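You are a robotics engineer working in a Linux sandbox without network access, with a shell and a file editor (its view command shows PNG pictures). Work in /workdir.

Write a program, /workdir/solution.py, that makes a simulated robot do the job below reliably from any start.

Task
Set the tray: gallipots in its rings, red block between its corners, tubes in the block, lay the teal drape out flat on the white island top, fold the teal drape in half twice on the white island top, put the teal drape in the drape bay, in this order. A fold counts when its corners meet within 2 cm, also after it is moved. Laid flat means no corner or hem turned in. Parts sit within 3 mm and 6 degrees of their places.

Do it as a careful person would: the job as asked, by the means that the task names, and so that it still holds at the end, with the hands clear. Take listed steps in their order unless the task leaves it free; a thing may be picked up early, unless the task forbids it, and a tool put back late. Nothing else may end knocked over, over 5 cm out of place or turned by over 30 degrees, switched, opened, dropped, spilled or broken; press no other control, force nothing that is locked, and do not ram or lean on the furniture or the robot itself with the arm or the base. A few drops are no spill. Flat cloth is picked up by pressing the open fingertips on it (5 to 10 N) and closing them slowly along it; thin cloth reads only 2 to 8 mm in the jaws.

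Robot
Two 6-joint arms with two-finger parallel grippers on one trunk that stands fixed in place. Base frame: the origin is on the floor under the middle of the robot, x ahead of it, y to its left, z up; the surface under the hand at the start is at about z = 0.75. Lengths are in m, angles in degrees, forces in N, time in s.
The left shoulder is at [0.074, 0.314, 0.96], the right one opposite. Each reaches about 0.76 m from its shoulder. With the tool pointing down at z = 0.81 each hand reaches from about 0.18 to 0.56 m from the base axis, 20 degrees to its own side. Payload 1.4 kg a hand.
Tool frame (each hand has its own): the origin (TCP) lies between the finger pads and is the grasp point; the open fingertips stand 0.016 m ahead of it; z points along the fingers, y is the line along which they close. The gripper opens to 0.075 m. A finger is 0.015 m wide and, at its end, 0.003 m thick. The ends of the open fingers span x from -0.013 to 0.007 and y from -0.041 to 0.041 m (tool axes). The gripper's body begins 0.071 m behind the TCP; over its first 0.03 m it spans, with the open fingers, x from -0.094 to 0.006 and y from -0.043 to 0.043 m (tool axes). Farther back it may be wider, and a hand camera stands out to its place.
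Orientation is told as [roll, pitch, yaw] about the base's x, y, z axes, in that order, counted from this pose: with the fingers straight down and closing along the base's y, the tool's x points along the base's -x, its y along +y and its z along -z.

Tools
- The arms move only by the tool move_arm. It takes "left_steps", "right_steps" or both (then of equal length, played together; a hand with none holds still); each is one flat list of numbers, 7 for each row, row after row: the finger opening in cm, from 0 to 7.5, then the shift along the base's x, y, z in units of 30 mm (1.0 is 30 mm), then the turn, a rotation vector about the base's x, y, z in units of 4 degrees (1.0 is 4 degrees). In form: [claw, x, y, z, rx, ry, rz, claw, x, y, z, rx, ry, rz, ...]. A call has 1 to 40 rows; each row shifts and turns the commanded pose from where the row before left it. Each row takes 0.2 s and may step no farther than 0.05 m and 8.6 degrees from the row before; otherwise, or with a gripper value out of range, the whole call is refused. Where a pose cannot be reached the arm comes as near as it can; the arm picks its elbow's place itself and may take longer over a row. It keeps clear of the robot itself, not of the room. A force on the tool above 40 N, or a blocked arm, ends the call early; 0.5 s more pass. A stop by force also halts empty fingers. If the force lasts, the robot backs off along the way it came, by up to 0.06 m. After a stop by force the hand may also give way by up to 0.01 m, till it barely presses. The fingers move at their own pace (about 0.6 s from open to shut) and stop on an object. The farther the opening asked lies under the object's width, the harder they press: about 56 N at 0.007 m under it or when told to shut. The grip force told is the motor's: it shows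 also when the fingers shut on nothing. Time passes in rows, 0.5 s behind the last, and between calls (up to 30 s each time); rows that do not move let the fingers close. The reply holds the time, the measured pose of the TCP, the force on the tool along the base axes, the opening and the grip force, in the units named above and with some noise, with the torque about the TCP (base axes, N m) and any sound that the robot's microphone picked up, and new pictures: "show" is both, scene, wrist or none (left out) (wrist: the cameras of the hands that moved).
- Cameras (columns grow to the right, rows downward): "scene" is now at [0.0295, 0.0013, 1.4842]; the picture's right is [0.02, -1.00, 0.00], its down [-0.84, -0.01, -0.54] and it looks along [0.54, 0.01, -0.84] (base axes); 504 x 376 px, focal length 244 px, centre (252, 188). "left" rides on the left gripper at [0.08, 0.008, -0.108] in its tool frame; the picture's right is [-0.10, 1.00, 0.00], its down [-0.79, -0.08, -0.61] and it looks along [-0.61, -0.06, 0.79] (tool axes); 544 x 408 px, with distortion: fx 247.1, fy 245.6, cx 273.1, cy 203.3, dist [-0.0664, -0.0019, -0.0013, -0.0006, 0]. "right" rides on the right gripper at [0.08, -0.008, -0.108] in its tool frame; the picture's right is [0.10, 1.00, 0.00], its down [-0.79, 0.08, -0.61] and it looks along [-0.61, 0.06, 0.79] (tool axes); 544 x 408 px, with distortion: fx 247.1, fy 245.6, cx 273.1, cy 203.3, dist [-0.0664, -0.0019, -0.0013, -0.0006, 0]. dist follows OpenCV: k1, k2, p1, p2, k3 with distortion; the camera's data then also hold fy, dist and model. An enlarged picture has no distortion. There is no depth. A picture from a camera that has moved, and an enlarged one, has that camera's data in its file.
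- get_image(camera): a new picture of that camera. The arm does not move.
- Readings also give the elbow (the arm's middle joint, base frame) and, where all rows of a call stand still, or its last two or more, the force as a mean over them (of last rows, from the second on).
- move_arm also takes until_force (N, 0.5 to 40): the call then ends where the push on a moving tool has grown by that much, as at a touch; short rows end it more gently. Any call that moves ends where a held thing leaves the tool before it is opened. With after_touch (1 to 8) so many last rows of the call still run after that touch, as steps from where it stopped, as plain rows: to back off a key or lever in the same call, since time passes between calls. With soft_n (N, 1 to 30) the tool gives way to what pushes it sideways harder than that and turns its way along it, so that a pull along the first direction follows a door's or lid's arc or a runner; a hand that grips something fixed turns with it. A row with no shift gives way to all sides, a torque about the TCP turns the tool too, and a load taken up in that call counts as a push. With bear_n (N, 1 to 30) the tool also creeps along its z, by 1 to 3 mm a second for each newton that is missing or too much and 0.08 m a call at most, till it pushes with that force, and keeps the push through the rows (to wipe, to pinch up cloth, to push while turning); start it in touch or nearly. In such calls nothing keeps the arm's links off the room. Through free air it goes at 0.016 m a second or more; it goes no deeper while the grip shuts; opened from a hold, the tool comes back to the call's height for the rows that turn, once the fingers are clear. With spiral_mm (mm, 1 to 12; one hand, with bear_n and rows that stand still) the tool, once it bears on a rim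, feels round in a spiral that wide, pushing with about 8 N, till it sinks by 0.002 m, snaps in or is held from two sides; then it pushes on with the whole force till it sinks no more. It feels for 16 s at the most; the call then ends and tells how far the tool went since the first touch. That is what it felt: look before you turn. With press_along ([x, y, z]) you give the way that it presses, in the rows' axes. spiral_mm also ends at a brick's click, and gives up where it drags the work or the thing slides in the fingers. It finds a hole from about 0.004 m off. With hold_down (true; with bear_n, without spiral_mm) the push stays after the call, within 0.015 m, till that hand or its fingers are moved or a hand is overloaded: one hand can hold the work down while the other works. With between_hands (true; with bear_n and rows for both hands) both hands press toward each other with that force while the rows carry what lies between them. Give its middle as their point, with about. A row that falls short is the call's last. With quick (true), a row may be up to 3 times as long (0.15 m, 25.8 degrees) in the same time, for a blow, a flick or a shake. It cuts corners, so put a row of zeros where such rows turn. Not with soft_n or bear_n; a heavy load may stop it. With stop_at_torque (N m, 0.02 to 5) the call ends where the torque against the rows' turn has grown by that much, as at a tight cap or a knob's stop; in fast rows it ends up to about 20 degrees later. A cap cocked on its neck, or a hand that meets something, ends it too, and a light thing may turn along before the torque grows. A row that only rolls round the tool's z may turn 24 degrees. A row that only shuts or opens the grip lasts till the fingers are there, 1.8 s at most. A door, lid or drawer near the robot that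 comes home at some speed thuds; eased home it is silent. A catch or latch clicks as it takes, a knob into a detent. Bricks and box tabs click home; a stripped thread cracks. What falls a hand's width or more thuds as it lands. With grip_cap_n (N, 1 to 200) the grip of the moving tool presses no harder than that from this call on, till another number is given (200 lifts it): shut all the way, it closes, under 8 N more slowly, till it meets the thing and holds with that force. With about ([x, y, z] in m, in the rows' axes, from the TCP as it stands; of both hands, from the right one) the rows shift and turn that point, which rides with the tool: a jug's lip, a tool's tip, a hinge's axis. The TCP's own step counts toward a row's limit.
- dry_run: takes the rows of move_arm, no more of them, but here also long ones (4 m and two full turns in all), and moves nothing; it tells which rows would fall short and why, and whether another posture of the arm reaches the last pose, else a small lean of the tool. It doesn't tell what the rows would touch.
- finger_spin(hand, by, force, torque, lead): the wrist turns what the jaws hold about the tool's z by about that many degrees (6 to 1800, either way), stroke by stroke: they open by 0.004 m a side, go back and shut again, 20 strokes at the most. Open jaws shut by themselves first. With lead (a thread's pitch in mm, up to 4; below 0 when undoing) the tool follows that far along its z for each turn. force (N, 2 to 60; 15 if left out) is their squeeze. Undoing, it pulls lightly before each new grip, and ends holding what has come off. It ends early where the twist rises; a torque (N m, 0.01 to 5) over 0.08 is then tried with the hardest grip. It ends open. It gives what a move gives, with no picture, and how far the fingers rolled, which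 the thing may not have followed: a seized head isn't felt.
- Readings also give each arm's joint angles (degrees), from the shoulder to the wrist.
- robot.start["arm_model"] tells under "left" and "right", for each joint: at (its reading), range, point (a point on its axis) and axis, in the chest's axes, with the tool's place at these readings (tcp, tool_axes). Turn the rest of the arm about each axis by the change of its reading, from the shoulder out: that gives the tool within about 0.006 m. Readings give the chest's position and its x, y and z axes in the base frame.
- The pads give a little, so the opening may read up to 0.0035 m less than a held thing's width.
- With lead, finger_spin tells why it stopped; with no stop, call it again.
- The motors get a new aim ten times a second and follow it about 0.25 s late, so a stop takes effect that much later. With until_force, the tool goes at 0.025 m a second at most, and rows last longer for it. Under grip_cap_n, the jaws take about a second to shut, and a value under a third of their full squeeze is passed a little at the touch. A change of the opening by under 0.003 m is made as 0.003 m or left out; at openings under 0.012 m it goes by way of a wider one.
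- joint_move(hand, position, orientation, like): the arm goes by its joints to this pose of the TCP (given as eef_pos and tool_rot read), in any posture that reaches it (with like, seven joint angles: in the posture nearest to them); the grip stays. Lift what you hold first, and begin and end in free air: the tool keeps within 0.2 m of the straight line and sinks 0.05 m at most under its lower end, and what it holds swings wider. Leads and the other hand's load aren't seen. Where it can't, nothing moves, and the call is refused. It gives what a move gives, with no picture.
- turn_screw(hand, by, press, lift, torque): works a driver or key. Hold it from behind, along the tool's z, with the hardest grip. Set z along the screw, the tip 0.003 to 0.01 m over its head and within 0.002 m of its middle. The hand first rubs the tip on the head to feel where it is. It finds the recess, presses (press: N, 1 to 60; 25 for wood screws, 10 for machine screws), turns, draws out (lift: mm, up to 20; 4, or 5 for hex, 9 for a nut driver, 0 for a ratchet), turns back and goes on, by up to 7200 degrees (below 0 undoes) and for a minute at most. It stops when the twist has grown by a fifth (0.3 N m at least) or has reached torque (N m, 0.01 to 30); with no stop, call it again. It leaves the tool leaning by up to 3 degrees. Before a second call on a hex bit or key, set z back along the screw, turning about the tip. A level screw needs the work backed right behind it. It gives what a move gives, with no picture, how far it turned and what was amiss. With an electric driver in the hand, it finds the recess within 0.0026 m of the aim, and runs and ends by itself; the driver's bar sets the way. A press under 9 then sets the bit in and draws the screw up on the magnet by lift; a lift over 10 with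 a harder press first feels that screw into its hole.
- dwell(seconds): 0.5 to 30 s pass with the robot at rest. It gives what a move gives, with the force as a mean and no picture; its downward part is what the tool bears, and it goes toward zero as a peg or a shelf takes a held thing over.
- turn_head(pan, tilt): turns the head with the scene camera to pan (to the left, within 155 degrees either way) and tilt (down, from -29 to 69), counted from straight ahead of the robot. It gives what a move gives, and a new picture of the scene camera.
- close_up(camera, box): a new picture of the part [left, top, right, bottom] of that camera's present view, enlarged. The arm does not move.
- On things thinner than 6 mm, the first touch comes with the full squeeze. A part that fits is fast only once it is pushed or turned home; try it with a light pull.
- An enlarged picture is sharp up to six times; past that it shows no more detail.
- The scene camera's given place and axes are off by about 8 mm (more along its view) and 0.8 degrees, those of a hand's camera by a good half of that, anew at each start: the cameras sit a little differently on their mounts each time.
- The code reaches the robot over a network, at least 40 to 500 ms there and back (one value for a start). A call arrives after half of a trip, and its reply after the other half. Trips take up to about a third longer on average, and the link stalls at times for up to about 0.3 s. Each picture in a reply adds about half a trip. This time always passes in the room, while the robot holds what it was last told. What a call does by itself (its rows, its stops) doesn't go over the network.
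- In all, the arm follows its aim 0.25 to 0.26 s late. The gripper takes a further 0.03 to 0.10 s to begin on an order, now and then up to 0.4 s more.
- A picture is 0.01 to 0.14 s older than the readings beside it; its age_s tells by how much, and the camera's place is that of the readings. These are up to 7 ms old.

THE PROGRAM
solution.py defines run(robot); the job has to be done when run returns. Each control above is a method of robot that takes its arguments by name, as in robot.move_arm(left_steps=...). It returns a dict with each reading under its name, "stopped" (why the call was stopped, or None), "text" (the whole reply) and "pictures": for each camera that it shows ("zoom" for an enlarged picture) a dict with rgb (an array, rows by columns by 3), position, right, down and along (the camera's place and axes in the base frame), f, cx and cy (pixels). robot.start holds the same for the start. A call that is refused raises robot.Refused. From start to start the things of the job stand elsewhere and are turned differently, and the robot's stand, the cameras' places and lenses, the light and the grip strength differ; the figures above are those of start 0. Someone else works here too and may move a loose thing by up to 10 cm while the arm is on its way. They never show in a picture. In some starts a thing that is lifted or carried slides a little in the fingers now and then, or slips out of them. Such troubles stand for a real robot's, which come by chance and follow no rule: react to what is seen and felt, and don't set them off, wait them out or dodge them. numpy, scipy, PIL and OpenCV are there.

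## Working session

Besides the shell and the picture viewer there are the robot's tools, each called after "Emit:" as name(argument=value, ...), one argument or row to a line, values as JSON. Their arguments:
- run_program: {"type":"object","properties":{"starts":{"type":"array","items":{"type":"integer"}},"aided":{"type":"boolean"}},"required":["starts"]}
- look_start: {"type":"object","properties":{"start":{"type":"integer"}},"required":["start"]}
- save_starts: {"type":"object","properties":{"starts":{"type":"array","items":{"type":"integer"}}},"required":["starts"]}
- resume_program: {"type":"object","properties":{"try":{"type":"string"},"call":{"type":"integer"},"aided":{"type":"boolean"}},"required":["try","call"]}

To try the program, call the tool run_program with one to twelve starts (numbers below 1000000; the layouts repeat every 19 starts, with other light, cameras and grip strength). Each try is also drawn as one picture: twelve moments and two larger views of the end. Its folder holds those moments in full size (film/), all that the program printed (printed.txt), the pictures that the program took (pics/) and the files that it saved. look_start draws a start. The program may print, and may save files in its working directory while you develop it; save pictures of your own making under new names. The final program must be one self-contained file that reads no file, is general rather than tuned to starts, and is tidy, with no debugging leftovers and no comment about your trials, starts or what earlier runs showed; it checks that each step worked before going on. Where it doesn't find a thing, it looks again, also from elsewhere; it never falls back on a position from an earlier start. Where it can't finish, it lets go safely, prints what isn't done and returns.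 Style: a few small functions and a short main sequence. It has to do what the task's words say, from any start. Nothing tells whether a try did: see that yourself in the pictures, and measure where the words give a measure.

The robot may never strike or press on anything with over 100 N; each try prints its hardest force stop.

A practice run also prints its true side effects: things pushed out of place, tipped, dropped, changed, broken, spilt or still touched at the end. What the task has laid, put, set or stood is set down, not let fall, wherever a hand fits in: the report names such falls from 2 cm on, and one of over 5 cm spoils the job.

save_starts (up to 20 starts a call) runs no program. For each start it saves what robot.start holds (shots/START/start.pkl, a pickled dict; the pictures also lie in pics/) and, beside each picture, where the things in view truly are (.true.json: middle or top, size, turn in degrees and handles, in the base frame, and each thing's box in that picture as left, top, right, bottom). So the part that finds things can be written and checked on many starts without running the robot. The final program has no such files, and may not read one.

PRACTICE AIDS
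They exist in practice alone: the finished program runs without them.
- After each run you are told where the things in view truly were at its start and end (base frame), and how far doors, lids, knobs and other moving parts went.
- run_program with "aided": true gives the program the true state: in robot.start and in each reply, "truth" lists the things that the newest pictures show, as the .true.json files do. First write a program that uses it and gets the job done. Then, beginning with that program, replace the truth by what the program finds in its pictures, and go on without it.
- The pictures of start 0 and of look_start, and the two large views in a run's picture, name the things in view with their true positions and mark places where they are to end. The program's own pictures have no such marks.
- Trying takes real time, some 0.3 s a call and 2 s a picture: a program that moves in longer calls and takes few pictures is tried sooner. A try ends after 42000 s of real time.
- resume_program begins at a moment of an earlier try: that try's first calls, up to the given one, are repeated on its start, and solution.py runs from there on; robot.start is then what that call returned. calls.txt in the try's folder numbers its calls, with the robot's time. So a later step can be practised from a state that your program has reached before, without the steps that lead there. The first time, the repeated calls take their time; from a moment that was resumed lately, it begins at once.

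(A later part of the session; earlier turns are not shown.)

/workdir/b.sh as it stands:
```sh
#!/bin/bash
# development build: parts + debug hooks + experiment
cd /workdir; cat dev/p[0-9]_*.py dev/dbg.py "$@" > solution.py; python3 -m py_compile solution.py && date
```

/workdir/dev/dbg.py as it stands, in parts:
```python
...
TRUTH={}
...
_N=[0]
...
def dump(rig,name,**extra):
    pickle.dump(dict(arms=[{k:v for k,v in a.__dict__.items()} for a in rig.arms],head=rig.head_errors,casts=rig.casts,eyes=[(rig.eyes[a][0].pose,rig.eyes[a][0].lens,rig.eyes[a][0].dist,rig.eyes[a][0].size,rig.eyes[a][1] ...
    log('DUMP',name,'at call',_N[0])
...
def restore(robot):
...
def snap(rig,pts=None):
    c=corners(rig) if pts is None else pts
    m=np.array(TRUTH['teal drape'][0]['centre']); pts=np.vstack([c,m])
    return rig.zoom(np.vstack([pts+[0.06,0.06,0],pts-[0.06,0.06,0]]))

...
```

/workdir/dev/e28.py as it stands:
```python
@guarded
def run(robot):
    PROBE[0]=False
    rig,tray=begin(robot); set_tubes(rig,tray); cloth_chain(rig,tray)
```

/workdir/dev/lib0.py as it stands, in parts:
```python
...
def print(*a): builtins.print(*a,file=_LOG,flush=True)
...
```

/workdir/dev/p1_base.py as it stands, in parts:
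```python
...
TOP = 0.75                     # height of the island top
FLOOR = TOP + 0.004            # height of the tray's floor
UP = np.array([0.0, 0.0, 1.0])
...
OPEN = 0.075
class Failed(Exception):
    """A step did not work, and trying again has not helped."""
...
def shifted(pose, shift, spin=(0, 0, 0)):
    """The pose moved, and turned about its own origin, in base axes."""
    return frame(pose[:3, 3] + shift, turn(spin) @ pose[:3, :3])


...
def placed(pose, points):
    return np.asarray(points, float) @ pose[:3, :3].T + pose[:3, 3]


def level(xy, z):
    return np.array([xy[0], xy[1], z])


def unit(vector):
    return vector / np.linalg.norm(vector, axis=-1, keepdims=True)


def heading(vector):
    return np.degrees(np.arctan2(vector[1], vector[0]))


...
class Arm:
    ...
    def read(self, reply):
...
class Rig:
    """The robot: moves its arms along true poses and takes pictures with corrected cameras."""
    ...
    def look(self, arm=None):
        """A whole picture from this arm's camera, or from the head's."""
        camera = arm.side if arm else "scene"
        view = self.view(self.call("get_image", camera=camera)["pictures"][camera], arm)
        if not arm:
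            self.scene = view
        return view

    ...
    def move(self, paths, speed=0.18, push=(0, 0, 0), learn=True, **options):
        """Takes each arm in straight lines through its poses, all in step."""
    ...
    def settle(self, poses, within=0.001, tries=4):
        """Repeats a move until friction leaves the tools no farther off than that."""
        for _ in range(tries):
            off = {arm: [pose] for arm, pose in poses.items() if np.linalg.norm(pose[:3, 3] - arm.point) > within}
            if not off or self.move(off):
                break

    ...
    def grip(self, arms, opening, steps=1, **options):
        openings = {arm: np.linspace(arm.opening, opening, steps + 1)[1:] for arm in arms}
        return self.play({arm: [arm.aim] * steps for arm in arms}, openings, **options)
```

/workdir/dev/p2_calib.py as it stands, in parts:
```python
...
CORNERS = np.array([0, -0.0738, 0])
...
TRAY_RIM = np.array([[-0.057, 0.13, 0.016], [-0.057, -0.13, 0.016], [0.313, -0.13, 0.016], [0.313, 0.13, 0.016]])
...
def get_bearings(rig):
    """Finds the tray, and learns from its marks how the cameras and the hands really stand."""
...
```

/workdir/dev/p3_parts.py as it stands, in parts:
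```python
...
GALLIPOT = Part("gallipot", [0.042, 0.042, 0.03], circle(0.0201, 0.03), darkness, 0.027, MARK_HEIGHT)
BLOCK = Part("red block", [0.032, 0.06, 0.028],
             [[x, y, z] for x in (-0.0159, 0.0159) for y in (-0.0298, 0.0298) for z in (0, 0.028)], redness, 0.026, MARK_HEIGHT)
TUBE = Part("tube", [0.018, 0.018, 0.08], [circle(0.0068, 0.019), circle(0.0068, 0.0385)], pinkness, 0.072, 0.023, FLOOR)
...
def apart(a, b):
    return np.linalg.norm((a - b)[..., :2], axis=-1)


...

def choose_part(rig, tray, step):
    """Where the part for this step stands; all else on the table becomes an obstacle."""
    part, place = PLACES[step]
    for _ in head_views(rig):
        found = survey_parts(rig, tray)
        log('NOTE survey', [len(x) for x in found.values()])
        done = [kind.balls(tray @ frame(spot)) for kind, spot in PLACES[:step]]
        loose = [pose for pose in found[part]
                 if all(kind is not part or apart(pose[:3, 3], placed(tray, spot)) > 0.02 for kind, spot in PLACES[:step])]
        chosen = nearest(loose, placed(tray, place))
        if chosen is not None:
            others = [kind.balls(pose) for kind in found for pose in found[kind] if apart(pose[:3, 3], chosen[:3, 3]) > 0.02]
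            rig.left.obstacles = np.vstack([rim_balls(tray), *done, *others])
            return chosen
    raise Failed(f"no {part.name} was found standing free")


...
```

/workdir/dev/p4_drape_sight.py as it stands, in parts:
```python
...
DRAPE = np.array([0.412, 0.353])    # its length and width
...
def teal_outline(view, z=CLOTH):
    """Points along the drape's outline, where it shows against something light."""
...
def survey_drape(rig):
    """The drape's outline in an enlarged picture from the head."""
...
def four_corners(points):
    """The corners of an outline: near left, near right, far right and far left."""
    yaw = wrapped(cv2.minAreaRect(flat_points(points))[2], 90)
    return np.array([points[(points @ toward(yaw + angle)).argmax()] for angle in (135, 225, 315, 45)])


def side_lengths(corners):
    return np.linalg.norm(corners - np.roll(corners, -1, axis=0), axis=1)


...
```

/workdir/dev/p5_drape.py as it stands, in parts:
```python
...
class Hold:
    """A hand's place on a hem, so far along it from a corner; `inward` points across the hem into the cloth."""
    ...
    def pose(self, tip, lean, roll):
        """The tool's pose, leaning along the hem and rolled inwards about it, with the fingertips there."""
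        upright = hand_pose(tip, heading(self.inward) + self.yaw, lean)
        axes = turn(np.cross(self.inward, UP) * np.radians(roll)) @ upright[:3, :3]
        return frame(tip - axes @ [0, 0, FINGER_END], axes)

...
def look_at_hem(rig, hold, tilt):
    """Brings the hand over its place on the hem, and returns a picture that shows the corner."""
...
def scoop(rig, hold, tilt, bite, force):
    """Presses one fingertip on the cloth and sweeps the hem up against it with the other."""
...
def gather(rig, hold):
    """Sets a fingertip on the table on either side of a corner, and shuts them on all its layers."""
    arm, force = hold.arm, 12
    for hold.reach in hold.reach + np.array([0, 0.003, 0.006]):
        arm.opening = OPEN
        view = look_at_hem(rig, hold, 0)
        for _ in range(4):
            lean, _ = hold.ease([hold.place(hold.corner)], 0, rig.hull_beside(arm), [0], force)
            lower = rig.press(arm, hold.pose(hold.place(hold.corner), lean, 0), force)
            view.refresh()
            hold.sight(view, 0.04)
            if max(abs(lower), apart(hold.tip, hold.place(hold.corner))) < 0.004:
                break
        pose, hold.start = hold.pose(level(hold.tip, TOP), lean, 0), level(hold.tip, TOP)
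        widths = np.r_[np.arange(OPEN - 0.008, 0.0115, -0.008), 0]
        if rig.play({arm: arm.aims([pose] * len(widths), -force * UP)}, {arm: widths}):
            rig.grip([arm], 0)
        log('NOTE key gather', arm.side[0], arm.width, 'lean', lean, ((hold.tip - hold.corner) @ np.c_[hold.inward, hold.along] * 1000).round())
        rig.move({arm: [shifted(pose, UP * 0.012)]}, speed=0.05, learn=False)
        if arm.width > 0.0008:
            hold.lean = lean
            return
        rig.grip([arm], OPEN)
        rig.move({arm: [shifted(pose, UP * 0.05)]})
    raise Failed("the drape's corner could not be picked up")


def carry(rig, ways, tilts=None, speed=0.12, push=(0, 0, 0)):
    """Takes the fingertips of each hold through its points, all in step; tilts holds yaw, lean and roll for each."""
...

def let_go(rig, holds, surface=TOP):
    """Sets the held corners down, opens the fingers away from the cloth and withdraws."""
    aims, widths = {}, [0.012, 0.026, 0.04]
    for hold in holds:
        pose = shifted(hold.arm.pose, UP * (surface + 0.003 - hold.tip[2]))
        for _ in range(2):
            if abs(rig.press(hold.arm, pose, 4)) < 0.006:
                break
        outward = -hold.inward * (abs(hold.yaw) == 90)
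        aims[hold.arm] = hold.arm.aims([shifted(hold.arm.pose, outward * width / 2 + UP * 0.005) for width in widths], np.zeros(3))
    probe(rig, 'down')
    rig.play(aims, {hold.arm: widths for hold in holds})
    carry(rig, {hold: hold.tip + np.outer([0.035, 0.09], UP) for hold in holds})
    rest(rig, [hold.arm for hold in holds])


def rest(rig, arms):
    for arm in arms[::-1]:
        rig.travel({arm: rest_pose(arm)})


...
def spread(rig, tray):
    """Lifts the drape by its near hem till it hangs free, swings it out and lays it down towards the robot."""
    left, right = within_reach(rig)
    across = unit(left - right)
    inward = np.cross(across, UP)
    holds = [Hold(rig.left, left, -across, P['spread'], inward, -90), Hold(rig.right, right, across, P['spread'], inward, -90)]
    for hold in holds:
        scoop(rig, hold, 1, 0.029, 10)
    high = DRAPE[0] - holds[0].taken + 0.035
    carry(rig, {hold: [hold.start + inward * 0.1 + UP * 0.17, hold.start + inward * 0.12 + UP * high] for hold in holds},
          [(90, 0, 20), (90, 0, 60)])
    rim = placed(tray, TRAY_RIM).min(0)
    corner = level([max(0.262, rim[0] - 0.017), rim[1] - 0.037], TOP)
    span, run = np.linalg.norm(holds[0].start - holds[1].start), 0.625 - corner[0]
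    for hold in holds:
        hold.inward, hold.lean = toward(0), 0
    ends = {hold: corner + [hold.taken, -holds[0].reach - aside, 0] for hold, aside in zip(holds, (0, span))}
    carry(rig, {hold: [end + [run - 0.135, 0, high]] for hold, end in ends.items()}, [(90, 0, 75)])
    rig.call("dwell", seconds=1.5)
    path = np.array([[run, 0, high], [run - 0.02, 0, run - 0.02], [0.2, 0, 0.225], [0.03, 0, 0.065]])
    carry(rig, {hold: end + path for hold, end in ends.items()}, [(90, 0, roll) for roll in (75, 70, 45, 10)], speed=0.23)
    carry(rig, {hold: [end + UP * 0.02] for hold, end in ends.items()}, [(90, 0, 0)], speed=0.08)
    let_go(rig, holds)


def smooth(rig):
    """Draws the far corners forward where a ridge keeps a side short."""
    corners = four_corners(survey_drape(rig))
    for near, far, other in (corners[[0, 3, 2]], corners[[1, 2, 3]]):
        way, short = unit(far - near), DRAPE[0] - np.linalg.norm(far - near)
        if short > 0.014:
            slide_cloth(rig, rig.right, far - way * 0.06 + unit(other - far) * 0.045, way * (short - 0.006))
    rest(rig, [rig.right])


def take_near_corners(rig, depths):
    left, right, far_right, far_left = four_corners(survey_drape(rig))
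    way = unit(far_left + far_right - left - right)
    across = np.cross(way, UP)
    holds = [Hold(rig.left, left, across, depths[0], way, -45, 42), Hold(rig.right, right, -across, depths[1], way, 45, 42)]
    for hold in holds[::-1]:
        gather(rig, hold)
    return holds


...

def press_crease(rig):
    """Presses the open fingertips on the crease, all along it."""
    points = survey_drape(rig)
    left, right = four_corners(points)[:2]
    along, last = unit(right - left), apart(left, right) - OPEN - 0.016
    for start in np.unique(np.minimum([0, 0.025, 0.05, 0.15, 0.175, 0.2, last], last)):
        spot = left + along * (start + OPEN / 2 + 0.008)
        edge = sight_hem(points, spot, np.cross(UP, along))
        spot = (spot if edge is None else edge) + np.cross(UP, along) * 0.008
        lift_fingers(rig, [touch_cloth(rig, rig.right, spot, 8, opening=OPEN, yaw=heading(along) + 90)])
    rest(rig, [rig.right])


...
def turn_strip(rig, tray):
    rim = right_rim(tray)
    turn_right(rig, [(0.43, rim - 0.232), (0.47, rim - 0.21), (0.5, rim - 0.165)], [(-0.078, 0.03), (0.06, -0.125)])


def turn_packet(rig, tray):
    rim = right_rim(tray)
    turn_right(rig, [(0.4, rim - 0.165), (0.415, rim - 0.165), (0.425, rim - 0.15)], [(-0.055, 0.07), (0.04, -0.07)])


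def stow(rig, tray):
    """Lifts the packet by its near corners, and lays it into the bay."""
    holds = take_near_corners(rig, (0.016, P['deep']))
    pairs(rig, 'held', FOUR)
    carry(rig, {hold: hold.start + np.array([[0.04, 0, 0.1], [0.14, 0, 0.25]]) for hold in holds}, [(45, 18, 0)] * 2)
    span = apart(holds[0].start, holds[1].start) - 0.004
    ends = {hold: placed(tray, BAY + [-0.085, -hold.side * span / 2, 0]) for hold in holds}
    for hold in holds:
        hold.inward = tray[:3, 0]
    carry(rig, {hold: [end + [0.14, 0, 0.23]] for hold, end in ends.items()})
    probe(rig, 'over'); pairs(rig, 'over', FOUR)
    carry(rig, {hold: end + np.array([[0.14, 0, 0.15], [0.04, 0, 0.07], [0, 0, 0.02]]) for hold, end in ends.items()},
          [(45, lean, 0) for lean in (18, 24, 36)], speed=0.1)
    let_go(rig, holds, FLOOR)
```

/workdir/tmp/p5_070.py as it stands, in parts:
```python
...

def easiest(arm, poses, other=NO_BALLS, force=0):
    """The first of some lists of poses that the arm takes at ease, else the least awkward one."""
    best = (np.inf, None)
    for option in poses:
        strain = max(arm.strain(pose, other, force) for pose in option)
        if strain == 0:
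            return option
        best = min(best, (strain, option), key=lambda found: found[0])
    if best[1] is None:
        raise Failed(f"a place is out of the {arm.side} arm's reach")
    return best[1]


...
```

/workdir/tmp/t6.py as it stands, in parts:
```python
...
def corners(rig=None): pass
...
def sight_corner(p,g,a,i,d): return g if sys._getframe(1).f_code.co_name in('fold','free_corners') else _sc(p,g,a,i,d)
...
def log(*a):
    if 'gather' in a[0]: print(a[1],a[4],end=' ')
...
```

```bash
cd /workdir && cp dev/p5_drape.py tmp/p5_075.py && python3 - <<'E'
import re
p='dev/p5_drape.py'; s=open(p).read()
# gather: upright look, measured bite
s=s.replace("""        arm.opening = OPEN
        view = look_at_hem(rig, hold, 0)
        for _ in range(4):
            lean, _ = hold.ease""","""        arm.opening, hold.lean = min(OPEN, 3 * hold.reach + 0.022), 6
        view, hold.lean = look_at_hem(rig, hold, 0), 42
        for _ in range(4):
            lean, _ = hold.ease""")
s=s.replace("""        widths = np.r_[np.arange(OPEN - 0.008, 0.0115, -0.008), 0]""","""        widths = np.r_[np.arange(arm.opening - 0.008, 0.0115, -0.008), 0]""")
s=s.replace("""    arm, force = hold.arm, 12
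""","""    arm, force = hold.arm, 9
""")
s=s.replace("""        rig.move({arm: [shifted(pose, UP * 0.012)]}, speed=0.05, learn=False)
        if arm.width > 0.0008:
            hold.lean = lean
""","""        taken = (hold.tip - hold.corner) @ (hold.inward + hold.along) / 2
        rig.move({arm: [shifted(pose, UP * 0.012)]}, speed=0.05, learn=False)
        if arm.width > 0.0008:
            hold.reach, hold.taken, hold.lean = taken, taken, lean
""")
a=s.index("def let_go"); b=s.index("def rest(")
s=s[:a]+'''def let_go(rig, ends):
    """Opens the fingers at these places just over the top, so that the hem unrolls and lies flat, and withdraws."""
    rig.settle({hold.arm: shifted(hold.arm.pose, end - hold.tip) for hold, end in ends.items()}, 0.0015, 2)
    note_release(rig, ends)
    rig.grip(rig.arms, 0.06, 3)
    carry(rig, {hold: hold.tip + np.outer([0.035, 0.08], UP) for hold in ends})
    rest(rig, rig.arms)


'''+s[b:]
a=s.index("    path = np.array([[run, 0, high]"); b=s.index("def smooth")
s=s[:a]+'''    path = np.array([[run, 0, high], [run - 0.02, 0, run - 0.02], [0.2, 0, 0.225], [0.04, 0, 0.07]])
    carry(rig, {hold: end + path for hold, end in ends.items()}, [(90, 0, roll) for roll in (75, 70, 45, 36)], speed=0.23)
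    ends = {hold: end + [0.006, 0, 0.028] for hold, end in ends.items()}
    carry(rig, {hold: [end] for hold, end in ends.items()}, speed=0.08)
    let_go(rig, ends)


'''+s[b:]
a=s.index("def take_near_corners"); b=s.index("def press_crease")
s=s[:a]+'''def near_holds(rig, reaches, yaws):
    left, right, far_right, far_left = four_corners(survey_drape(rig))
    way = unit(far_left + far_right - left - right)
    across = np.cross(way, UP)
    return [Hold(*place, way, yaw) for *place, yaw in zip(rig.arms, (left, right), (across, -across), reaches, yaws)]


def take_hem(rig):
    holds = near_holds(rig, (P['r1'], P['r1']), (-90, -90))
    for hold in holds[::-1]:
        scoop(rig, hold, 1, 0.028, 10)
    return holds


def take_corners(rig, depths):
    holds = near_holds(rig, depths, (-45, 45))
    for hold in holds[::-1]:
        gather(rig, hold)
    return holds


def landing_places(holds, free, shares):
    """Where the fingertips let go for the held corners to fall on the free ones, without stretching the hem."""
    ends = [level(free[hold], TOP) + hold.along * (hold.reach + P['in']) - hold.inward * (hold.taken + P['back']) for hold in holds]
    excess = max(0, apart(*ends) - apart(holds[0].start, holds[1].start) + 0.002)
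    log('NOTE closer', round(excess, 4))
    return {hold: end + hold.along * excess * share for hold, end, share in zip(holds, ends, shares)}


def fold(rig, tray, holds, length, tilts, shares):
    """Lifts the held corners till the far ones are drawn within reach, and turns them over onto those."""
    far = max(0.24, tray[0, 3] - 0.075) + length / 2
    way, near = holds[0].inward, np.mean([hold.corner[0] for hold in holds])
    taken = np.mean([hold.taken for hold in holds])
    ahead, half, high = 0.25 - near - taken, length / 2 - 0.018 - taken, length + 0.31 - taken - far
    rise = np.outer([0, ahead, ahead, ahead + 0.02], way) + np.outer([0.06, half, high, half], UP)
    carry(rig, {hold: hold.start + hold.along * 0.003 + rise for hold in holds}, tilts[:4])
    free, seen = {hold: hold.corner + way * (far - near) for hold in holds}, set()
    for stages in ([], [(0.5, 0.7)], [(0.27, 0.5)]):
        if stages:
            carry(rig, {hold: end + half * np.array(stages) @ [-way, UP]
                        for hold, end in landing_places(holds, free, shares).items()}, speed=0.1)
        for hold in holds[::-1]:
            corner = sight_corner(teal_outline(rig.look(hold.arm)), free[hold], hold.along, -way, 0.06)
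            note_free(hold, corner, free)
            if corner is not None:
                for other in set(holds) - seen - {hold}:
                    free[other] = free[other] + corner - free[hold]
                free[hold] = corner
                seen.add(hold)
    ends = {hold: end + UP * P['H'] for hold, end in landing_places(holds, free, shares).items()}
    carry(rig, {hold: [end + (UP - way) * 0.02, end] for hold, end in ends.items()}, tilts[4:], 0.08)
    FREE[0] = free
    let_go(rig, ends)


def fold_once(rig, tray):
    fold(rig, tray, take_hem(rig), DRAPE[0], [(90, 0, roll) for roll in (0, 0, 0, 0, -18, -30)], (0.5, 0.5))


def fold_again(rig, tray):
    tilts = [(20, 0, 0), (0, -18, 0), (0, -18, 0), (0, 0, 0), (-25, -30, 0), (-45, -36, 0)]
    fold(rig, tray, take_corners(rig, (P['d2'], P['d2'])), DRAPE[1], tilts, (1, 0))


'''+s[b:]
s=s.replace("take_near_corners(rig, (0.016, P['deep']))","take_corners(rig, (0.016, P['deep']))")
s=s.replace("""[0.04, 0, 0.07], [0, 0, 0.02]]) for hold, end in ends.items()},
          [(45, lean, 0) for lean in (18, 24, 36)], speed=0.1)
    let_go(rig, holds, FLOOR)""","""[0.04, 0, 0.07], [0, 0, 0.012]]) for hold, end in ends.items()},
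          [(45, lean, 0) for lean in (18, 24, 36)], speed=0.1)
    let_go(rig, {hold: end + UP * 0.012 for hold, end in ends.items()})""")
open(p,'w').write(s.rstrip('\n')+'\n')

p='dev/p3_parts.py'; s=open(p).read()
if 'def easiest' not in s:
    s=s.replace("def choose_part(",'''def easiest(arm, options):
    """The first of some lists of poses that the arm takes at ease, else the least awkward one."""
    best = (np.inf, None)
    for poses in options:
        strain = max(arm.strain(pose) for pose in poses)
        if strain == 0:
            return poses
        best = min(best, (strain, poses), key=lambda found: found[0])
    if best[1] is None:
        raise Failed(f"a place is out of the {arm.side} arm's reach")
    return best[1]


def choose_part(''')
    open(p,'w').write(s)
E
cat > dev/d0.py <<'E'
STEP=[0]; AT=['start']; FREE=[None]; TIPS=[None]
def begin(robot):
    if robot.start['time']>1:
        rig,st=restore(robot); STEP[0]=st.get('step',0); AT[0]=st['name']; return rig,st['tray']
    rig=Rig(robot); tray=get_bearings(rig)
    log('tray',tray[:3,3],heading(tray[:3,0]),TRUTH['transfer tray'][0]['centre'],rig.head_errors)
    dump(rig,'cal',tray=tray); return rig,tray
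def probe(rig,name): log('NOTE probe',name); snap(rig)
def set_tubes(rig,tray):
    rim=np.vstack([np.linspace(a,b,16) for a,b in zip(TRAY_RIM,np.roll(TRAY_RIM,1,0))])
    for a in rig.arms: a.obstacles=np.vstack([np.c_[placed(tray,rim)-UP*0.008,np.full(64,0.014)],[[*placed(tray,CORNERS+[0,s,z]),0.016] for s in(-0.015,0.015) for z in (0.072,0.05)]])
NAMES={GALLIPOT:'steel gallipot',BLOCK:'red tube block',TUBE:'flushing tube'}
def check(part,tray,pose):
    if not TRUTH: return
    O=level(np.array(TRUTH['transfer tray'][0]['centre'])+[-0.1277,-0.0012,0],FLOOR); c=placed(np.linalg.inv(tray)@pose,UP*part.size[2]/2)
    if part is TUBE: O=np.array(TRUTH['red tube block'][0]['centre'])-UP*0.014-CORNERS
    t=min(TRUTH[NAMES[part]],key=lambda t:np.linalg.norm(t['centre']-O-c))
    log('NOTE    true-est',((t['centre']-O-c)*1000).round(1),'tilt',t['tilt'])
def guarded(f):
    def run(robot):
        try: f(robot)
        except Exception as e:
            import traceback; log('NOTE FAILED',repr(e),[(fr.name,fr.lineno) for fr in traceback.extract_tb(e.__traceback__)])
    return run
def mm(v): return (np.asarray(v)*1000).round().astype(int).tolist()
def pairs(rig,name,ps=((0,3),(1,2))):
    c=corners(rig); log('NOTE',name,[mm(c[a]-c[b]) for a,b in ps],'max',int(1000*max(np.linalg.norm(c[a]-c[b]) for a,b in (ps if len(ps)==2 else [(i,j) for i in range(4) for j in range(i)])))); return c
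FOUR=((0,3),(1,3),(2,3)); TWO=((0,3),(1,2))
def note_free(hold,corner,free):
    if not TRUTH: return
    c=np.array(TRUTH['teal drape'][0]['own_corners']); true=c[np.linalg.norm(c-free[hold],axis=1).argmin()]
    log('NOTE free',hold.arm.side,None if corner is None else (mm((corner-free[hold])[:2]),mm((corner-true)[:2])))
def report(rig,name,tray,ps=((0,3),(1,2))):
    pts=survey_drape(rig); log('NOTE sides',mm(side_lengths(four_corners(pts)))); pairs(None,name,ps); dump(rig,name,tray=tray,step=STEP[0]+1)
def note_release(rig,ends):
    if TRUTH: corners(rig)
    f=FREE[0]; FREE[0]=None
    log('NOTE release',[(mm(h.tip-(f[h] if f else 0)),'took',mm([h.taken,h.reach]),'z',h.arm.pose[:3,2].round(2).tolist(),'y',h.arm.pose[:3,1].round(2).tolist()) for h in ends])
P=dict(spread=0.015,r1=0.015,d2=0.014,deep=0.021,H=0.03,back=0.008); P['in']=0.003
def cloth_chain(rig,tray,last=99):
    steps=[('flat',lambda:(spread(rig,tray),smooth(rig)),((0,1),(3,2))),('fold1',lambda:fold_once(rig,tray),TWO),('pressed',lambda:press_crease(rig),TWO),('turned',lambda:turn_strip(rig,tray),TWO),
      ('fold2',lambda:fold_again(rig,tray),FOUR),('pressed2',lambda:press_crease(rig),FOUR),('turned2',lambda:turn_packet(rig,tray),FOUR),('bay',lambda:stow(rig,tray),FOUR)]
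    for k in range(STEP[0],min(last,len(steps))):
        STEP[0]=k; name,f,ps=steps[k]; f(); report(rig,name,tray,ps)
        if name in ('flat','fold1','fold2','bay'): log('PEEK',_N[0])
E
./b.sh dev/d0.py dev/e28.py; cat tmp/t6.py | head -60
```

```text
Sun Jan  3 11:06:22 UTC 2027
exec(open('/workdir/tmp/fake.py').read())
Fake.call=lambda s,*a,**k: None
Fake.zoom=lambda s,*a,**k: V()
def corners(rig=None): pass
P=dict(spread=0.04,d1=0.012,d2=0.014,deep=0.021,H=0.03,back=0.008); P['in']=0.003; FOUR=0
def pairs(*a): pass
def note_release(rig,holds,free): print('     release',[h.arm.pose[:3,2].round(2) for h in holds])
def note_free(*a): pass
_sc=sight_corner
def sight_corner(p,g,a,i,d): return g if sys._getframe(1).f_code.co_name in('fold','free_corners') else _sc(p,g,a,i,d)
def took_both_layers(rig,hold):
    carry(rig,{hold:[hold.start+UP*0.05+hold.inward*0.025]},[12],speed=0.06); return True
def attempt(name,f,*a):
    t=time.time()
    try: f(*a); print('  ',name,'ok %.1fs'%(time.time()-t),end=' ')
    except Failed as e:
        import traceback; print('  ',name,'FAILED',e,[fr.name for fr in traceback.extract_tb(e.__traceback__)][1:])
def log(*a):
    if 'gather' in a[0]: print(a[1],a[4],end=' ')
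for run,xy in (('036_start14',(.428,.08)),('036_start5',(.478,.13)),('036_start17',(.428,.23)),('036_start5',(.478,.23))):
    print('\n',run,xy); y0=xy[1]-.13
    nr=max(.24,xy[0]-.203)
    for name,f,c in (('spread',spread,rect(.3,y0-.09,.21,.353)),('fold1',lambda r,t:fold(r,t,DRAPE[0],.012,(.5,.5)),rect(max(.262,xy[0]-.202),y0-.037,.41,.353)),('press',lambda r,t:press_crease(r),rect(nr,y0-.037,.2,.353)),('turn',turn_strip,rect(nr,y0-.037,.205,.353)),('fold2',lambda r,t:fold(r,t,DRAPE[1],.014,(1,0)),rect(.313,y0-.063,.353,.205)),
        ('press',lambda r,t:press_crease(r),rect(nr,y0-.063,.17,.205)),('turn2',turn_packet,rect(nr,y0-.063,.175,.205)),('stow',stow,rect(.315,y0-.062,.205,.177))):
        rig,tray=fake(run,xy); CL[0]=c; attempt(name,f,rig,tray)
```

Emit:
run_program(
  starts=[0,2,3,9,10,11,13,14],
  aided=true,
)

```text
start 0: the program ran to its end; ended at 0 s after 0 calls; force stops 0; side effects: none; picture: runs/076_start0/film.png
truly, at the start (base frame, m): steel gallipot middle [0.287, 0.375, 0.765], turned -32.0 degrees; steel gallipot middle [0.36, 0.375, 0.765], turned -90.0 degrees; red tube block middle [0.425, 0.362, 0.764], turned -100.0 degrees; flushing tube middle [0.519, 0.37, 0.794], turned -107.0 degrees; flushing tube middle [0.561, 0.357, 0.794], turned -107.0 degrees; teal drape middle [0.434, -0.245, 0.756], its own corners [[0.354, -0.088, 0.751], [0.28, -0.433, 0.751], [0.496, -0.38, 0.751], [0.569, -0.05, 0.751]], 48% lying open; white island top top [0.475, -0.165, 0.75], turned -90.0 degrees; drape bay top [0.486, 0.18, 0.754], turned -90.0 degrees; transfer tray middle [0.428, 0.18, 0.76], turned -90.0 degrees; island labels drawer middle [0.36, 0.115, 0.617], slid to 0.0 (shut 0.0, open 0.361); white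 tube stand middle [0.54, 0.363, 0.763], turned -107.0 degrees
truly, at the end (base frame, m): steel gallipot middle [0.287, 0.375, 0.765], turned -32.0 degrees; steel gallipot middle [0.36, 0.375, 0.765], turned -90.0 degrees; red tube block middle [0.425, 0.362, 0.764], turned -100.0 degrees; flushing tube middle [0.519, 0.37, 0.794], turned -107.0 degrees; flushing tube middle [0.561, 0.357, 0.794], turned -107.0 degrees; teal drape middle [0.434, -0.245, 0.756], its own corners [[0.354, -0.088, 0.751], [0.28, -0.433, 0.751], [0.496, -0.38, 0.751], [0.569, -0.05, 0.751]], 48% lying open; white island top top [0.475, -0.165, 0.75], turned -90.0 degrees; drape bay top [0.486, 0.18, 0.754], turned -90.0 degrees; transfer tray middle [0.428, 0.18, 0.76], turned -90.0 degrees; island labels drawer middle [0.36, 0.115, 0.617], slid to 0.0 (shut 0.0, open 0.361); white tube stand middle [0.54, 0.363, 0.763], turned -107.0 degrees
truly, parts that move: island labels drawer slides from 0 (shut) to 361 (open) mm: 0 at the start, 0 to 0 on the way, 0 at the end

start 2: the program ran to its end; ended at 0 s after 0 calls; force stops 0; side effects: none; picture: runs/076_start2/film.png
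truly, at the start (base frame, m): steel gallipot middle [0.286, 0.352, 0.765], turned -104.0 degrees; steel gallipot middle [0.37, 0.327, 0.765], turned -84.0 degrees; red tube block middle [0.484, 0.326, 0.764], turned -111.0 degrees; flushing tube middle [0.573, 0.314, 0.794], turned -62.0 degrees; flushing tube middle [0.612, 0.335, 0.794], turned -62.0 degrees; teal drape middle [0.353, -0.274, 0.756], its own corners [[0.236, -0.142, 0.751], [0.249, -0.494, 0.751], [0.446, -0.39, 0.751], [0.435, -0.053, 0.751]], 48% lying open; white island top top [0.475, -0.215, 0.75], turned -90.0 degrees; drape bay top [0.486, 0.13, 0.754], turned -90.0 degrees; transfer tray middle [0.428, 0.13, 0.76], turned -90.0 degrees; island labels drawer middle [0.36, 0.065, 0.617], slid to 0.0 (shut 0.0, open 0.361); white tube stand middle [0.593, 0.324, 0.763], turned -62.0 degrees
truly, at the end (base frame, m): steel gallipot middle [0.286, 0.352, 0.765], turned -104.0 degrees; steel gallipot middle [0.37, 0.327, 0.765], turned -84.0 degrees; red tube block middle [0.484, 0.326, 0.764], turned -111.0 degrees; flushing tube middle [0.573, 0.314, 0.794], turned -62.0 degrees; flushing tube middle [0.612, 0.335, 0.794], turned -62.0 degrees; teal drape middle [0.353, -0.274, 0.756], its own corners [[0.236, -0.142, 0.751], [0.249, -0.494, 0.751], [0.446, -0.39, 0.751], [0.435, -0.053, 0.751]], 48% lying open; white island top top [0.475, -0.215, 0.75], turned -90.0 degrees; drape bay top [0.486, 0.13, 0.754], turned -90.0 degrees; transfer tray middle [0.428, 0.13, 0.76], turned -90.0 degrees; island labels drawer middle [0.36, 0.065, 0.617], slid to 0.0 (shut 0.0, open 0.361); white tube stand middle [0.593, 0.324, 0.763], turned -62.0 degrees
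truly, parts that move: island labels drawer slides from 0 (shut) to 361 (open) mm: 0 at the start, 0 to 0 on the way, 0 at the end

start 3: the program ran to its end; ended at 0 s after 0 calls; force stops 0; side effects: none; picture: runs/076_start3/film.png
truly, at the start (base frame, m): steel gallipot middle [0.314, 0.423, 0.765], turned 122.0 degrees; steel gallipot middle [0.399, 0.449, 0.765], turned -63.0 degrees; red tube block middle [0.531, 0.421, 0.764], turned -99.0 degrees; flushing tube middle [0.629, 0.447, 0.794], turned -86.0 degrees; flushing tube middle [0.673, 0.45, 0.794], turned -86.0 degrees; teal drape middle [0.429, -0.178, 0.756], its own corners [[0.363, -0.015, 0.751], [0.259, -0.352, 0.751], [0.479, -0.318, 0.751], [0.58, 0.004, 0.751]], 47% lying open; white island top top [0.525, -0.115, 0.75], turned -90.0 degrees; drape bay top [0.536, 0.23, 0.754], turned -90.0 degrees; transfer tray middle [0.478, 0.23, 0.76], turned -90.0 degrees; island labels drawer middle [0.41, 0.165, 0.617], slid to 0.0 (shut 0.0, open 0.361)
truly, at the end (base frame, m): steel gallipot middle [0.314, 0.423, 0.765], turned 122.0 degrees; steel gallipot middle [0.399, 0.449, 0.765], turned -63.0 degrees; red tube block middle [0.531, 0.421, 0.764], turned -99.0 degrees; flushing tube middle [0.629, 0.447, 0.794], turned -86.0 degrees; flushing tube middle [0.673, 0.45, 0.794], turned -86.0 degrees; teal drape middle [0.429, -0.178, 0.756], its own corners [[0.363, -0.015, 0.751], [0.259, -0.352, 0.751], [0.479, -0.318, 0.751], [0.58, 0.004, 0.751]], 47% lying open; white island top top [0.525, -0.115, 0.75], turned -90.0 degrees; drape bay top [0.536, 0.23, 0.754], turned -90.0 degrees; transfer tray middle [0.478, 0.23, 0.76], turned -90.0 degrees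; island labels drawer middle [0.41, 0.165, 0.617], slid to 0.0 (shut 0.0, open 0.361)
truly, parts that move: island labels drawer slides from 0 (shut) to 361 (open) mm: 0 at the start, 0 to 0 on the way, 0 at the end

start 9: the program ran to its end; ended at 0 s after 0 calls; force stops 0; side effects: none; picture: runs/076_start9/film.png
truly, at the start (base frame, m): steel gallipot middle [0.295, 0.306, 0.765], turned -78.0 degrees; steel gallipot middle [0.361, 0.283, 0.765], turned -91.0 degrees; red tube block middle [0.435, 0.279, 0.764], turned -99.0 degrees; flushing tube middle [0.529, 0.255, 0.794], turned -75.0 degrees; flushing tube middle [0.571, 0.266, 0.794], turned -75.0 degrees; teal drape middle [0.462, -0.344, 0.756], its own corners [[0.314, -0.248, 0.751], [0.423, -0.584, 0.751], [0.583, -0.43, 0.751], [0.482, -0.108, 0.751]], 48% lying open; white island top top [0.475, -0.265, 0.75], turned -90.0 degrees; drape bay top [0.486, 0.08, 0.754], turned -90.0 degrees; transfer tray middle [0.428, 0.08, 0.76], turned -90.0 degrees; island labels drawer middle [0.36, 0.015, 0.617], slid to 0.0 (shut 0.0, open 0.361); white tube stand middle [0.55, 0.261, 0.763], turned -75.0 degrees
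truly, at the end (base frame, m): steel gallipot middle [0.295, 0.306, 0.765], turned -78.0 degrees; steel gallipot middle [0.361, 0.283, 0.765], turned -91.0 degrees; red tube block middle [0.435, 0.279, 0.764], turned -99.0 degrees; flushing tube middle [0.529, 0.255, 0.794], turned -75.0 degrees; flushing tube middle [0.571, 0.266, 0.794], turned -75.0 degrees; teal drape middle [0.462, -0.344, 0.756], its own corners [[0.314, -0.248, 0.751], [0.423, -0.584, 0.751], [0.583, -0.43, 0.751], [0.482, -0.108, 0.751]], 48% lying open; white island top top [0.475, -0.265, 0.75], turned -90.0 degrees; drape bay top [0.486, 0.08, 0.754], turned -90.0 degrees; transfer tray middle [0.428, 0.08, 0.76], turned -90.0 degrees; island labels drawer middle [0.36, 0.015, 0.617], slid to 0.0 (shut 0.0, open 0.361); white tube stand middle [0.55, 0.261, 0.763], turned -75.0 degrees
truly, parts that move: island labels drawer slides from 0 (shut) to 361 (open) mm: 0 at the start, 0 to 0 on the way, 0 at the end

start 10: the program ran to its end; ended at 0 s after 0 calls; force stops 0; side effects: none; picture: runs/076_start10/film.png
truly, at the start (base frame, m): steel gallipot middle [0.323, 0.312, 0.765], turned 144.0 degrees; steel gallipot middle [0.421, 0.3, 0.765], turned -82.0 degrees; red tube block middle [0.497, 0.337, 0.764], turned -100.0 degrees; flushing tube middle [0.571, 0.342, 0.794], turned -99.0 degrees; flushing tube middle [0.615, 0.335, 0.794], turned -99.0 degrees; teal drape middle [0.485, -0.261, 0.756], its own corners [[0.338, -0.164, 0.751], [0.444, -0.501, 0.751], [0.605, -0.347, 0.751], [0.507, -0.026, 0.751]], 47% lying open; white island top top [0.525, -0.215, 0.75], turned -90.0 degrees; drape bay top [0.536, 0.13, 0.754], turned -90.0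 degrees; transfer tray middle [0.478, 0.13, 0.76], turned -90.0 degrees; island labels drawer middle [0.41, 0.065, 0.617], slid to 0.0 (shut 0.0, open 0.361); white tube stand middle [0.593, 0.339, 0.763], turned -99.0 degrees
truly, at the end (base frame, m): steel gallipot middle [0.323, 0.312, 0.765], turned 144.0 degrees; steel gallipot middle [0.421, 0.3, 0.765], turned -82.0 degrees; red tube block middle [0.497, 0.337, 0.764], turned -100.0 degrees; flushing tube middle [0.571, 0.342, 0.794], turned -99.0 degrees; flushing tube middle [0.615, 0.335, 0.794], turned -99.0 degrees; teal drape middle [0.485, -0.261, 0.756], its own corners [[0.338, -0.164, 0.751], [0.444, -0.501, 0.751], [0.605, -0.347, 0.751], [0.507, -0.026, 0.751]], 47% lying open; white island top top [0.525, -0.215, 0.75], turned -90.0 degrees; drape bay top [0.536, 0.13, 0.754], turned -90.0 degrees; transfer tray middle [0.478, 0.13, 0.76], turned -90.0 degrees; island labels drawer middle [0.41, 0.065, 0.617], slid to 0.0 (shut 0.0, open 0.361); white tube stand middle [0.593, 0.339, 0.763], turned -99.0 degrees
truly, parts that move: island labels drawer slides from 0 (shut) to 361 (open) mm: 0 at the start, 0 to 0 on the way, 0 at the end

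start 11: the program ran to its end; ended at 0 s after 0 calls; force stops 0; side effects: none; picture: runs/076_start11/film.png
truly, at the start (base frame, m): steel gallipot middle [0.26, 0.421, 0.765], turned 161.0 degrees; steel gallipot middle [0.35, 0.411, 0.765], turned -94.0 degrees; red tube block middle [0.465, 0.419, 0.764], turned 109.0 degrees; flushing tube middle [0.581, 0.422, 0.794], turned -111.0 degrees; flushing tube middle [0.623, 0.407, 0.794], turned -111.0 degrees; teal drape middle [0.469, -0.171, 0.756], its own corners [[0.376, -0.021, 0.751], [0.332, -0.371, 0.751], [0.543, -0.3, 0.751], [0.587, 0.035, 0.751]], 47% lying open; white island top top [0.475, -0.115, 0.75], turned -90.0 degrees; drape bay top [0.486, 0.23, 0.754], turned -90.0 degrees; transfer tray middle [0.428, 0.23, 0.76], turned -90.0 degrees; white tube stand middle [0.602, 0.414, 0.763], turned -111.0 degrees; island labels drawer middle [0.36, 0.165, 0.617], slid to 0.0 (shut 0.0, open 0.361)
truly, at the end (base frame, m): steel gallipot middle [0.26, 0.421, 0.765], turned 161.0 degrees; steel gallipot middle [0.35, 0.411, 0.765], turned -94.0 degrees; red tube block middle [0.465, 0.419, 0.764], turned 109.0 degrees; flushing tube middle [0.581, 0.422, 0.794], turned -111.0 degrees; flushing tube middle [0.623, 0.407, 0.794], turned -111.0 degrees; teal drape middle [0.469, -0.171, 0.756], its own corners [[0.376, -0.021, 0.751], [0.332, -0.371, 0.751], [0.543, -0.3, 0.751], [0.587, 0.035, 0.751]], 47% lying open; white island top top [0.475, -0.115, 0.75], turned -90.0 degrees; drape bay top [0.486, 0.23, 0.754], turned -90.0 degrees; transfer tray middle [0.428, 0.23, 0.76], turned -90.0 degrees; white tube stand middle [0.602, 0.414, 0.763], turned -111.0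 degrees; island labels drawer middle [0.36, 0.165, 0.617], slid to 0.0 (shut 0.0, open 0.361)
truly, parts that move: island labels drawer slides from 0 (shut) to 361 (open) mm: 0 at the start, 0 to 0 on the way, 0 at the end

start 13: the program ran to its end; ended at 0 s after 0 calls; force stops 0; side effects: none; picture: runs/076_start13/film.png
truly, at the start (base frame, m): steel gallipot middle [0.247, 0.454, 0.765], turned 100.0 degrees; steel gallipot middle [0.361, 0.408, 0.765], turned -108.0 degrees; red tube block middle [0.432, 0.428, 0.764], turned -86.0 degrees; flushing tube middle [0.516, 0.416, 0.794], turned -62.0 degrees; flushing tube middle [0.555, 0.437, 0.794], turned -62.0 degrees; teal drape middle [0.36, -0.146, 0.756], its own corners [[0.237, -0.018, 0.751], [0.267, -0.37, 0.751], [0.458, -0.257, 0.751], [0.432, 0.08, 0.751]], 47% lying open; white island top top [0.475, -0.115, 0.75], turned -90.0 degrees; drape bay top [0.486, 0.23, 0.754], turned -90.0 degrees; transfer tray middle [0.428, 0.23, 0.76], turned -90.0 degrees; island labels drawer middle [0.36, 0.165, 0.617], slid to 0.0 (shut 0.0, open 0.361); white tube stand middle [0.535, 0.427, 0.763], turned -62.0 degrees
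truly, at the end (base frame, m): steel gallipot middle [0.247, 0.454, 0.765], turned 100.0 degrees; steel gallipot middle [0.361, 0.408, 0.765], turned -108.0 degrees; red tube block middle [0.432, 0.428, 0.764], turned -86.0 degrees; flushing tube middle [0.516, 0.416, 0.794], turned -62.0 degrees; flushing tube middle [0.555, 0.437, 0.794], turned -62.0 degrees; teal drape middle [0.36, -0.146, 0.756], its own corners [[0.237, -0.018, 0.751], [0.267, -0.37, 0.751], [0.458, -0.257, 0.751], [0.432, 0.08, 0.751]], 47% lying open; white island top top [0.475, -0.115, 0.75], turned -90.0 degrees; drape bay top [0.486, 0.23, 0.754], turned -90.0 degrees; transfer tray middle [0.428, 0.23, 0.76], turned -90.0 degrees; island labels drawer middle [0.36, 0.165, 0.617], slid to 0.0 (shut 0.0, open 0.361); white tube stand middle [0.535, 0.427, 0.763], turned -62.0 degrees
truly, parts that move: island labels drawer slides from 0 (shut) to 361 (open) mm: 0 at the start, 0 to 0 on the way, 0 at the end

start 14: the program ran to its end; ended at 0 s after 0 calls; force stops 0; side effects: none; picture: runs/076_start14/film.png
truly, at the start (base frame, m): steel gallipot middle [0.297, 0.261, 0.765], turned -72.0 degrees; steel gallipot middle [0.381, 0.255, 0.765], turned 105.0 degrees; red tube block middle [0.491, 0.275, 0.764], turned -83.0 degrees; flushing tube middle [0.564, 0.294, 0.794], turned -93.0 degrees; flushing tube middle [0.608, 0.292, 0.794], turned -93.0 degrees; teal drape middle [0.379, -0.332, 0.756], its own corners [[0.26, -0.202, 0.751], [0.279, -0.554, 0.751], [0.473, -0.445, 0.751], [0.458, -0.109, 0.751]], 47% lying open; white island top top [0.475, -0.265, 0.75], turned -90.0 degrees; drape bay top [0.486, 0.08, 0.754], turned -90.0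 degrees; transfer tray middle [0.428, 0.08, 0.76], turned -90.0 degrees; island labels drawer middle [0.36, 0.015, 0.617], slid to 0.0 (shut 0.0, open 0.361); white tube stand middle [0.586, 0.293, 0.763], turned -93.0 degrees
truly, at the end (base frame, m): steel gallipot middle [0.297, 0.261, 0.765], turned -72.0 degrees; steel gallipot middle [0.381, 0.255, 0.765], turned 105.0 degrees; red tube block middle [0.491, 0.275, 0.764], turned -83.0 degrees; flushing tube middle [0.564, 0.294, 0.794], turned -93.0 degrees; flushing tube middle [0.608, 0.292, 0.794], turned -93.0 degrees; teal drape middle [0.379, -0.332, 0.756], its own corners [[0.26, -0.202, 0.751], [0.279, -0.554, 0.751], [0.473, -0.445, 0.751], [0.458, -0.109, 0.751]], 47% lying open; white island top top [0.475, -0.265, 0.75], turned -90.0 degrees; drape bay top [0.486, 0.08, 0.754], turned -90.0 degrees; transfer tray middle [0.428, 0.08, 0.76], turned -90.0 degrees; island labels drawer middle [0.36, 0.015, 0.617], slid to 0.0 (shut 0.0, open 0.361); white tube stand middle [0.586, 0.293, 0.763], turned -93.0 degrees
truly, parts that move: island labels drawer slides from 0 (shut) to 361 (open) mm: 0 at the start, 0 to 0 on the way, 0 at the end
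```

```bash
cd /workdir && cat runs/076_start0/log.txt | head -3; cat > tmp/undef.py <<'E'
import sys,builtins,symtable
src=open(sys.argv[1]).read(); top=symtable.symtable(src,'s','exec')
known={s.get_name() for s in top.get_symbols() if s.is_assigned() or s.is_imported() or s.is_namespace()}|set(dir(builtins))
used=set()
def walk(t):
    for s in t.get_symbols():
        if s.is_global() and s.is_referenced():
            used.add(s.get_name())
            if s.get_name() not in known: print('UNDEFINED',s.get_name(),'in',t.get_name())
    for c in t.get_children(): walk(c)
walk(top)
if len(sys.argv)>2: print('unused:',sorted(known-used-set(dir(builtins))))
E
cat > b.sh <<'E'
#!/bin/bash
# development build: parts + debug hooks + experiment
cd /workdir; cat dev/p[0-9]_*.py dev/dbg.py "$@" > solution.py; python3 -m py_compile solution.py && python3 tmp/undef.py solution.py && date
E
cat > dev/e28.py <<'E'
@guarded
def run(robot):
    rig,tray=begin(robot); set_tubes(rig,tray); cloth_chain(rig,tray)
E
./b.sh dev/d0.py dev/e28.py; cat tmp/fake.py
```

```text
NOTE FAILED NameError("name 'PROBE' is not defined") [('run', 1661), ('run', 1688)]
UNDEFINED STATE in restore
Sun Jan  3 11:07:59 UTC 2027
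# kinematics-only harness: exec() it, then rig,tray=fake('036_start14'); CL[0]= corner list
exec(open('/workdir/tmp/dev.py').read())
import time
def log(*a):
    if VERB[0]: print(*a)
VERB=[False]; CL=[None]; STAT={}
def probe(*a): pass
def dump(*a,**k): pass
class V:
    def refresh(s): pass
def outline_of(c): return np.vstack([np.linspace(a,b,200) for a,b in zip(c,np.roll(c,-1,0))])
def teal_outline(view,z=CLOTH): return outline_of(np.array([level(p,CLOTH) for p in CL[0]]))
def survey_drape(rig): return teal_outline(None)
class Fake(Rig):
    def look(s,arm=None): return V()
    def play(s,aims,openings=None,**o):
        c=s.clearance(aims); fn=sys._getframe(1); names=[]
        while fn: names.append(fn.f_code.co_name); fn=fn.f_back
        names='<'.join(n for n in names[:5] if n not in('move','<module>'))
        if c<0.03: print('   clearance %.3f'%c,names)
        for a,L in aims.items():
            pushing=np.abs(L[-1]-a.goal).max()>0.015 if hasattr(a,'goal') else False
            for q in L:
                h=a.hull(q)[:len(HAND_BALLS)]; st=(np.abs(h[:,:3])-h[:,3:]-[.17,.44,.852]).max(1).min()
                t=a.hull(q+a.offsets); ob=ball_gap(t,a.obstacles)
                if st<0 or (ob<-0.002 and not pushing): print('   %s stand %.3f obstacle %.3f'%(a.side,st,ob),names); break
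            j3=np.degrees(min(q[2] for q in L))
            if j3<38: print('   %s J3 %.0f'%(a.side,j3),names)
            a.aim=L[-1]; a.angles=a.goal.copy(); a.told=a.forward(a.angles)[0]
            if openings: a.opening=openings[a][-1]
            a.width=max(a.opening,0.002)
def fake(run,tray_xy=None):
    st=pickle.load(open(f'/workdir/runs/{run}/cal.pkl','rb'))
    rig=Fake.__new__(Fake); rig.left,rig.right=rig.arms=[mkarm(d) for d in st['arms']]
    tray=st['tray'] if tray_xy is None else tray_frame([tray_xy[0]-0.128,tray_xy[1],0])
    rim=np.vstack([np.linspace(a,b,16) for a,b in zip(TRAY_RIM,np.roll(TRAY_RIM,1,0))])
    for a in rig.arms: a.obstacles=np.vstack([np.c_[placed(tray,rim)-UP*0.008,np.full(64,0.014)],[[*placed(tray,CORNERS+[0,s,z]),0.016] for s in(-0.015,0.015) for z in (0.072,0.05)]])
    return rig,tray
def rect(x,y,lx,ly,yaw=0): return [np.array([x,y,0])+toward(yaw)*a+toward(yaw-90)*b for a,b in((0,0),(0,ly),(lx,ly),(lx,0))]
```

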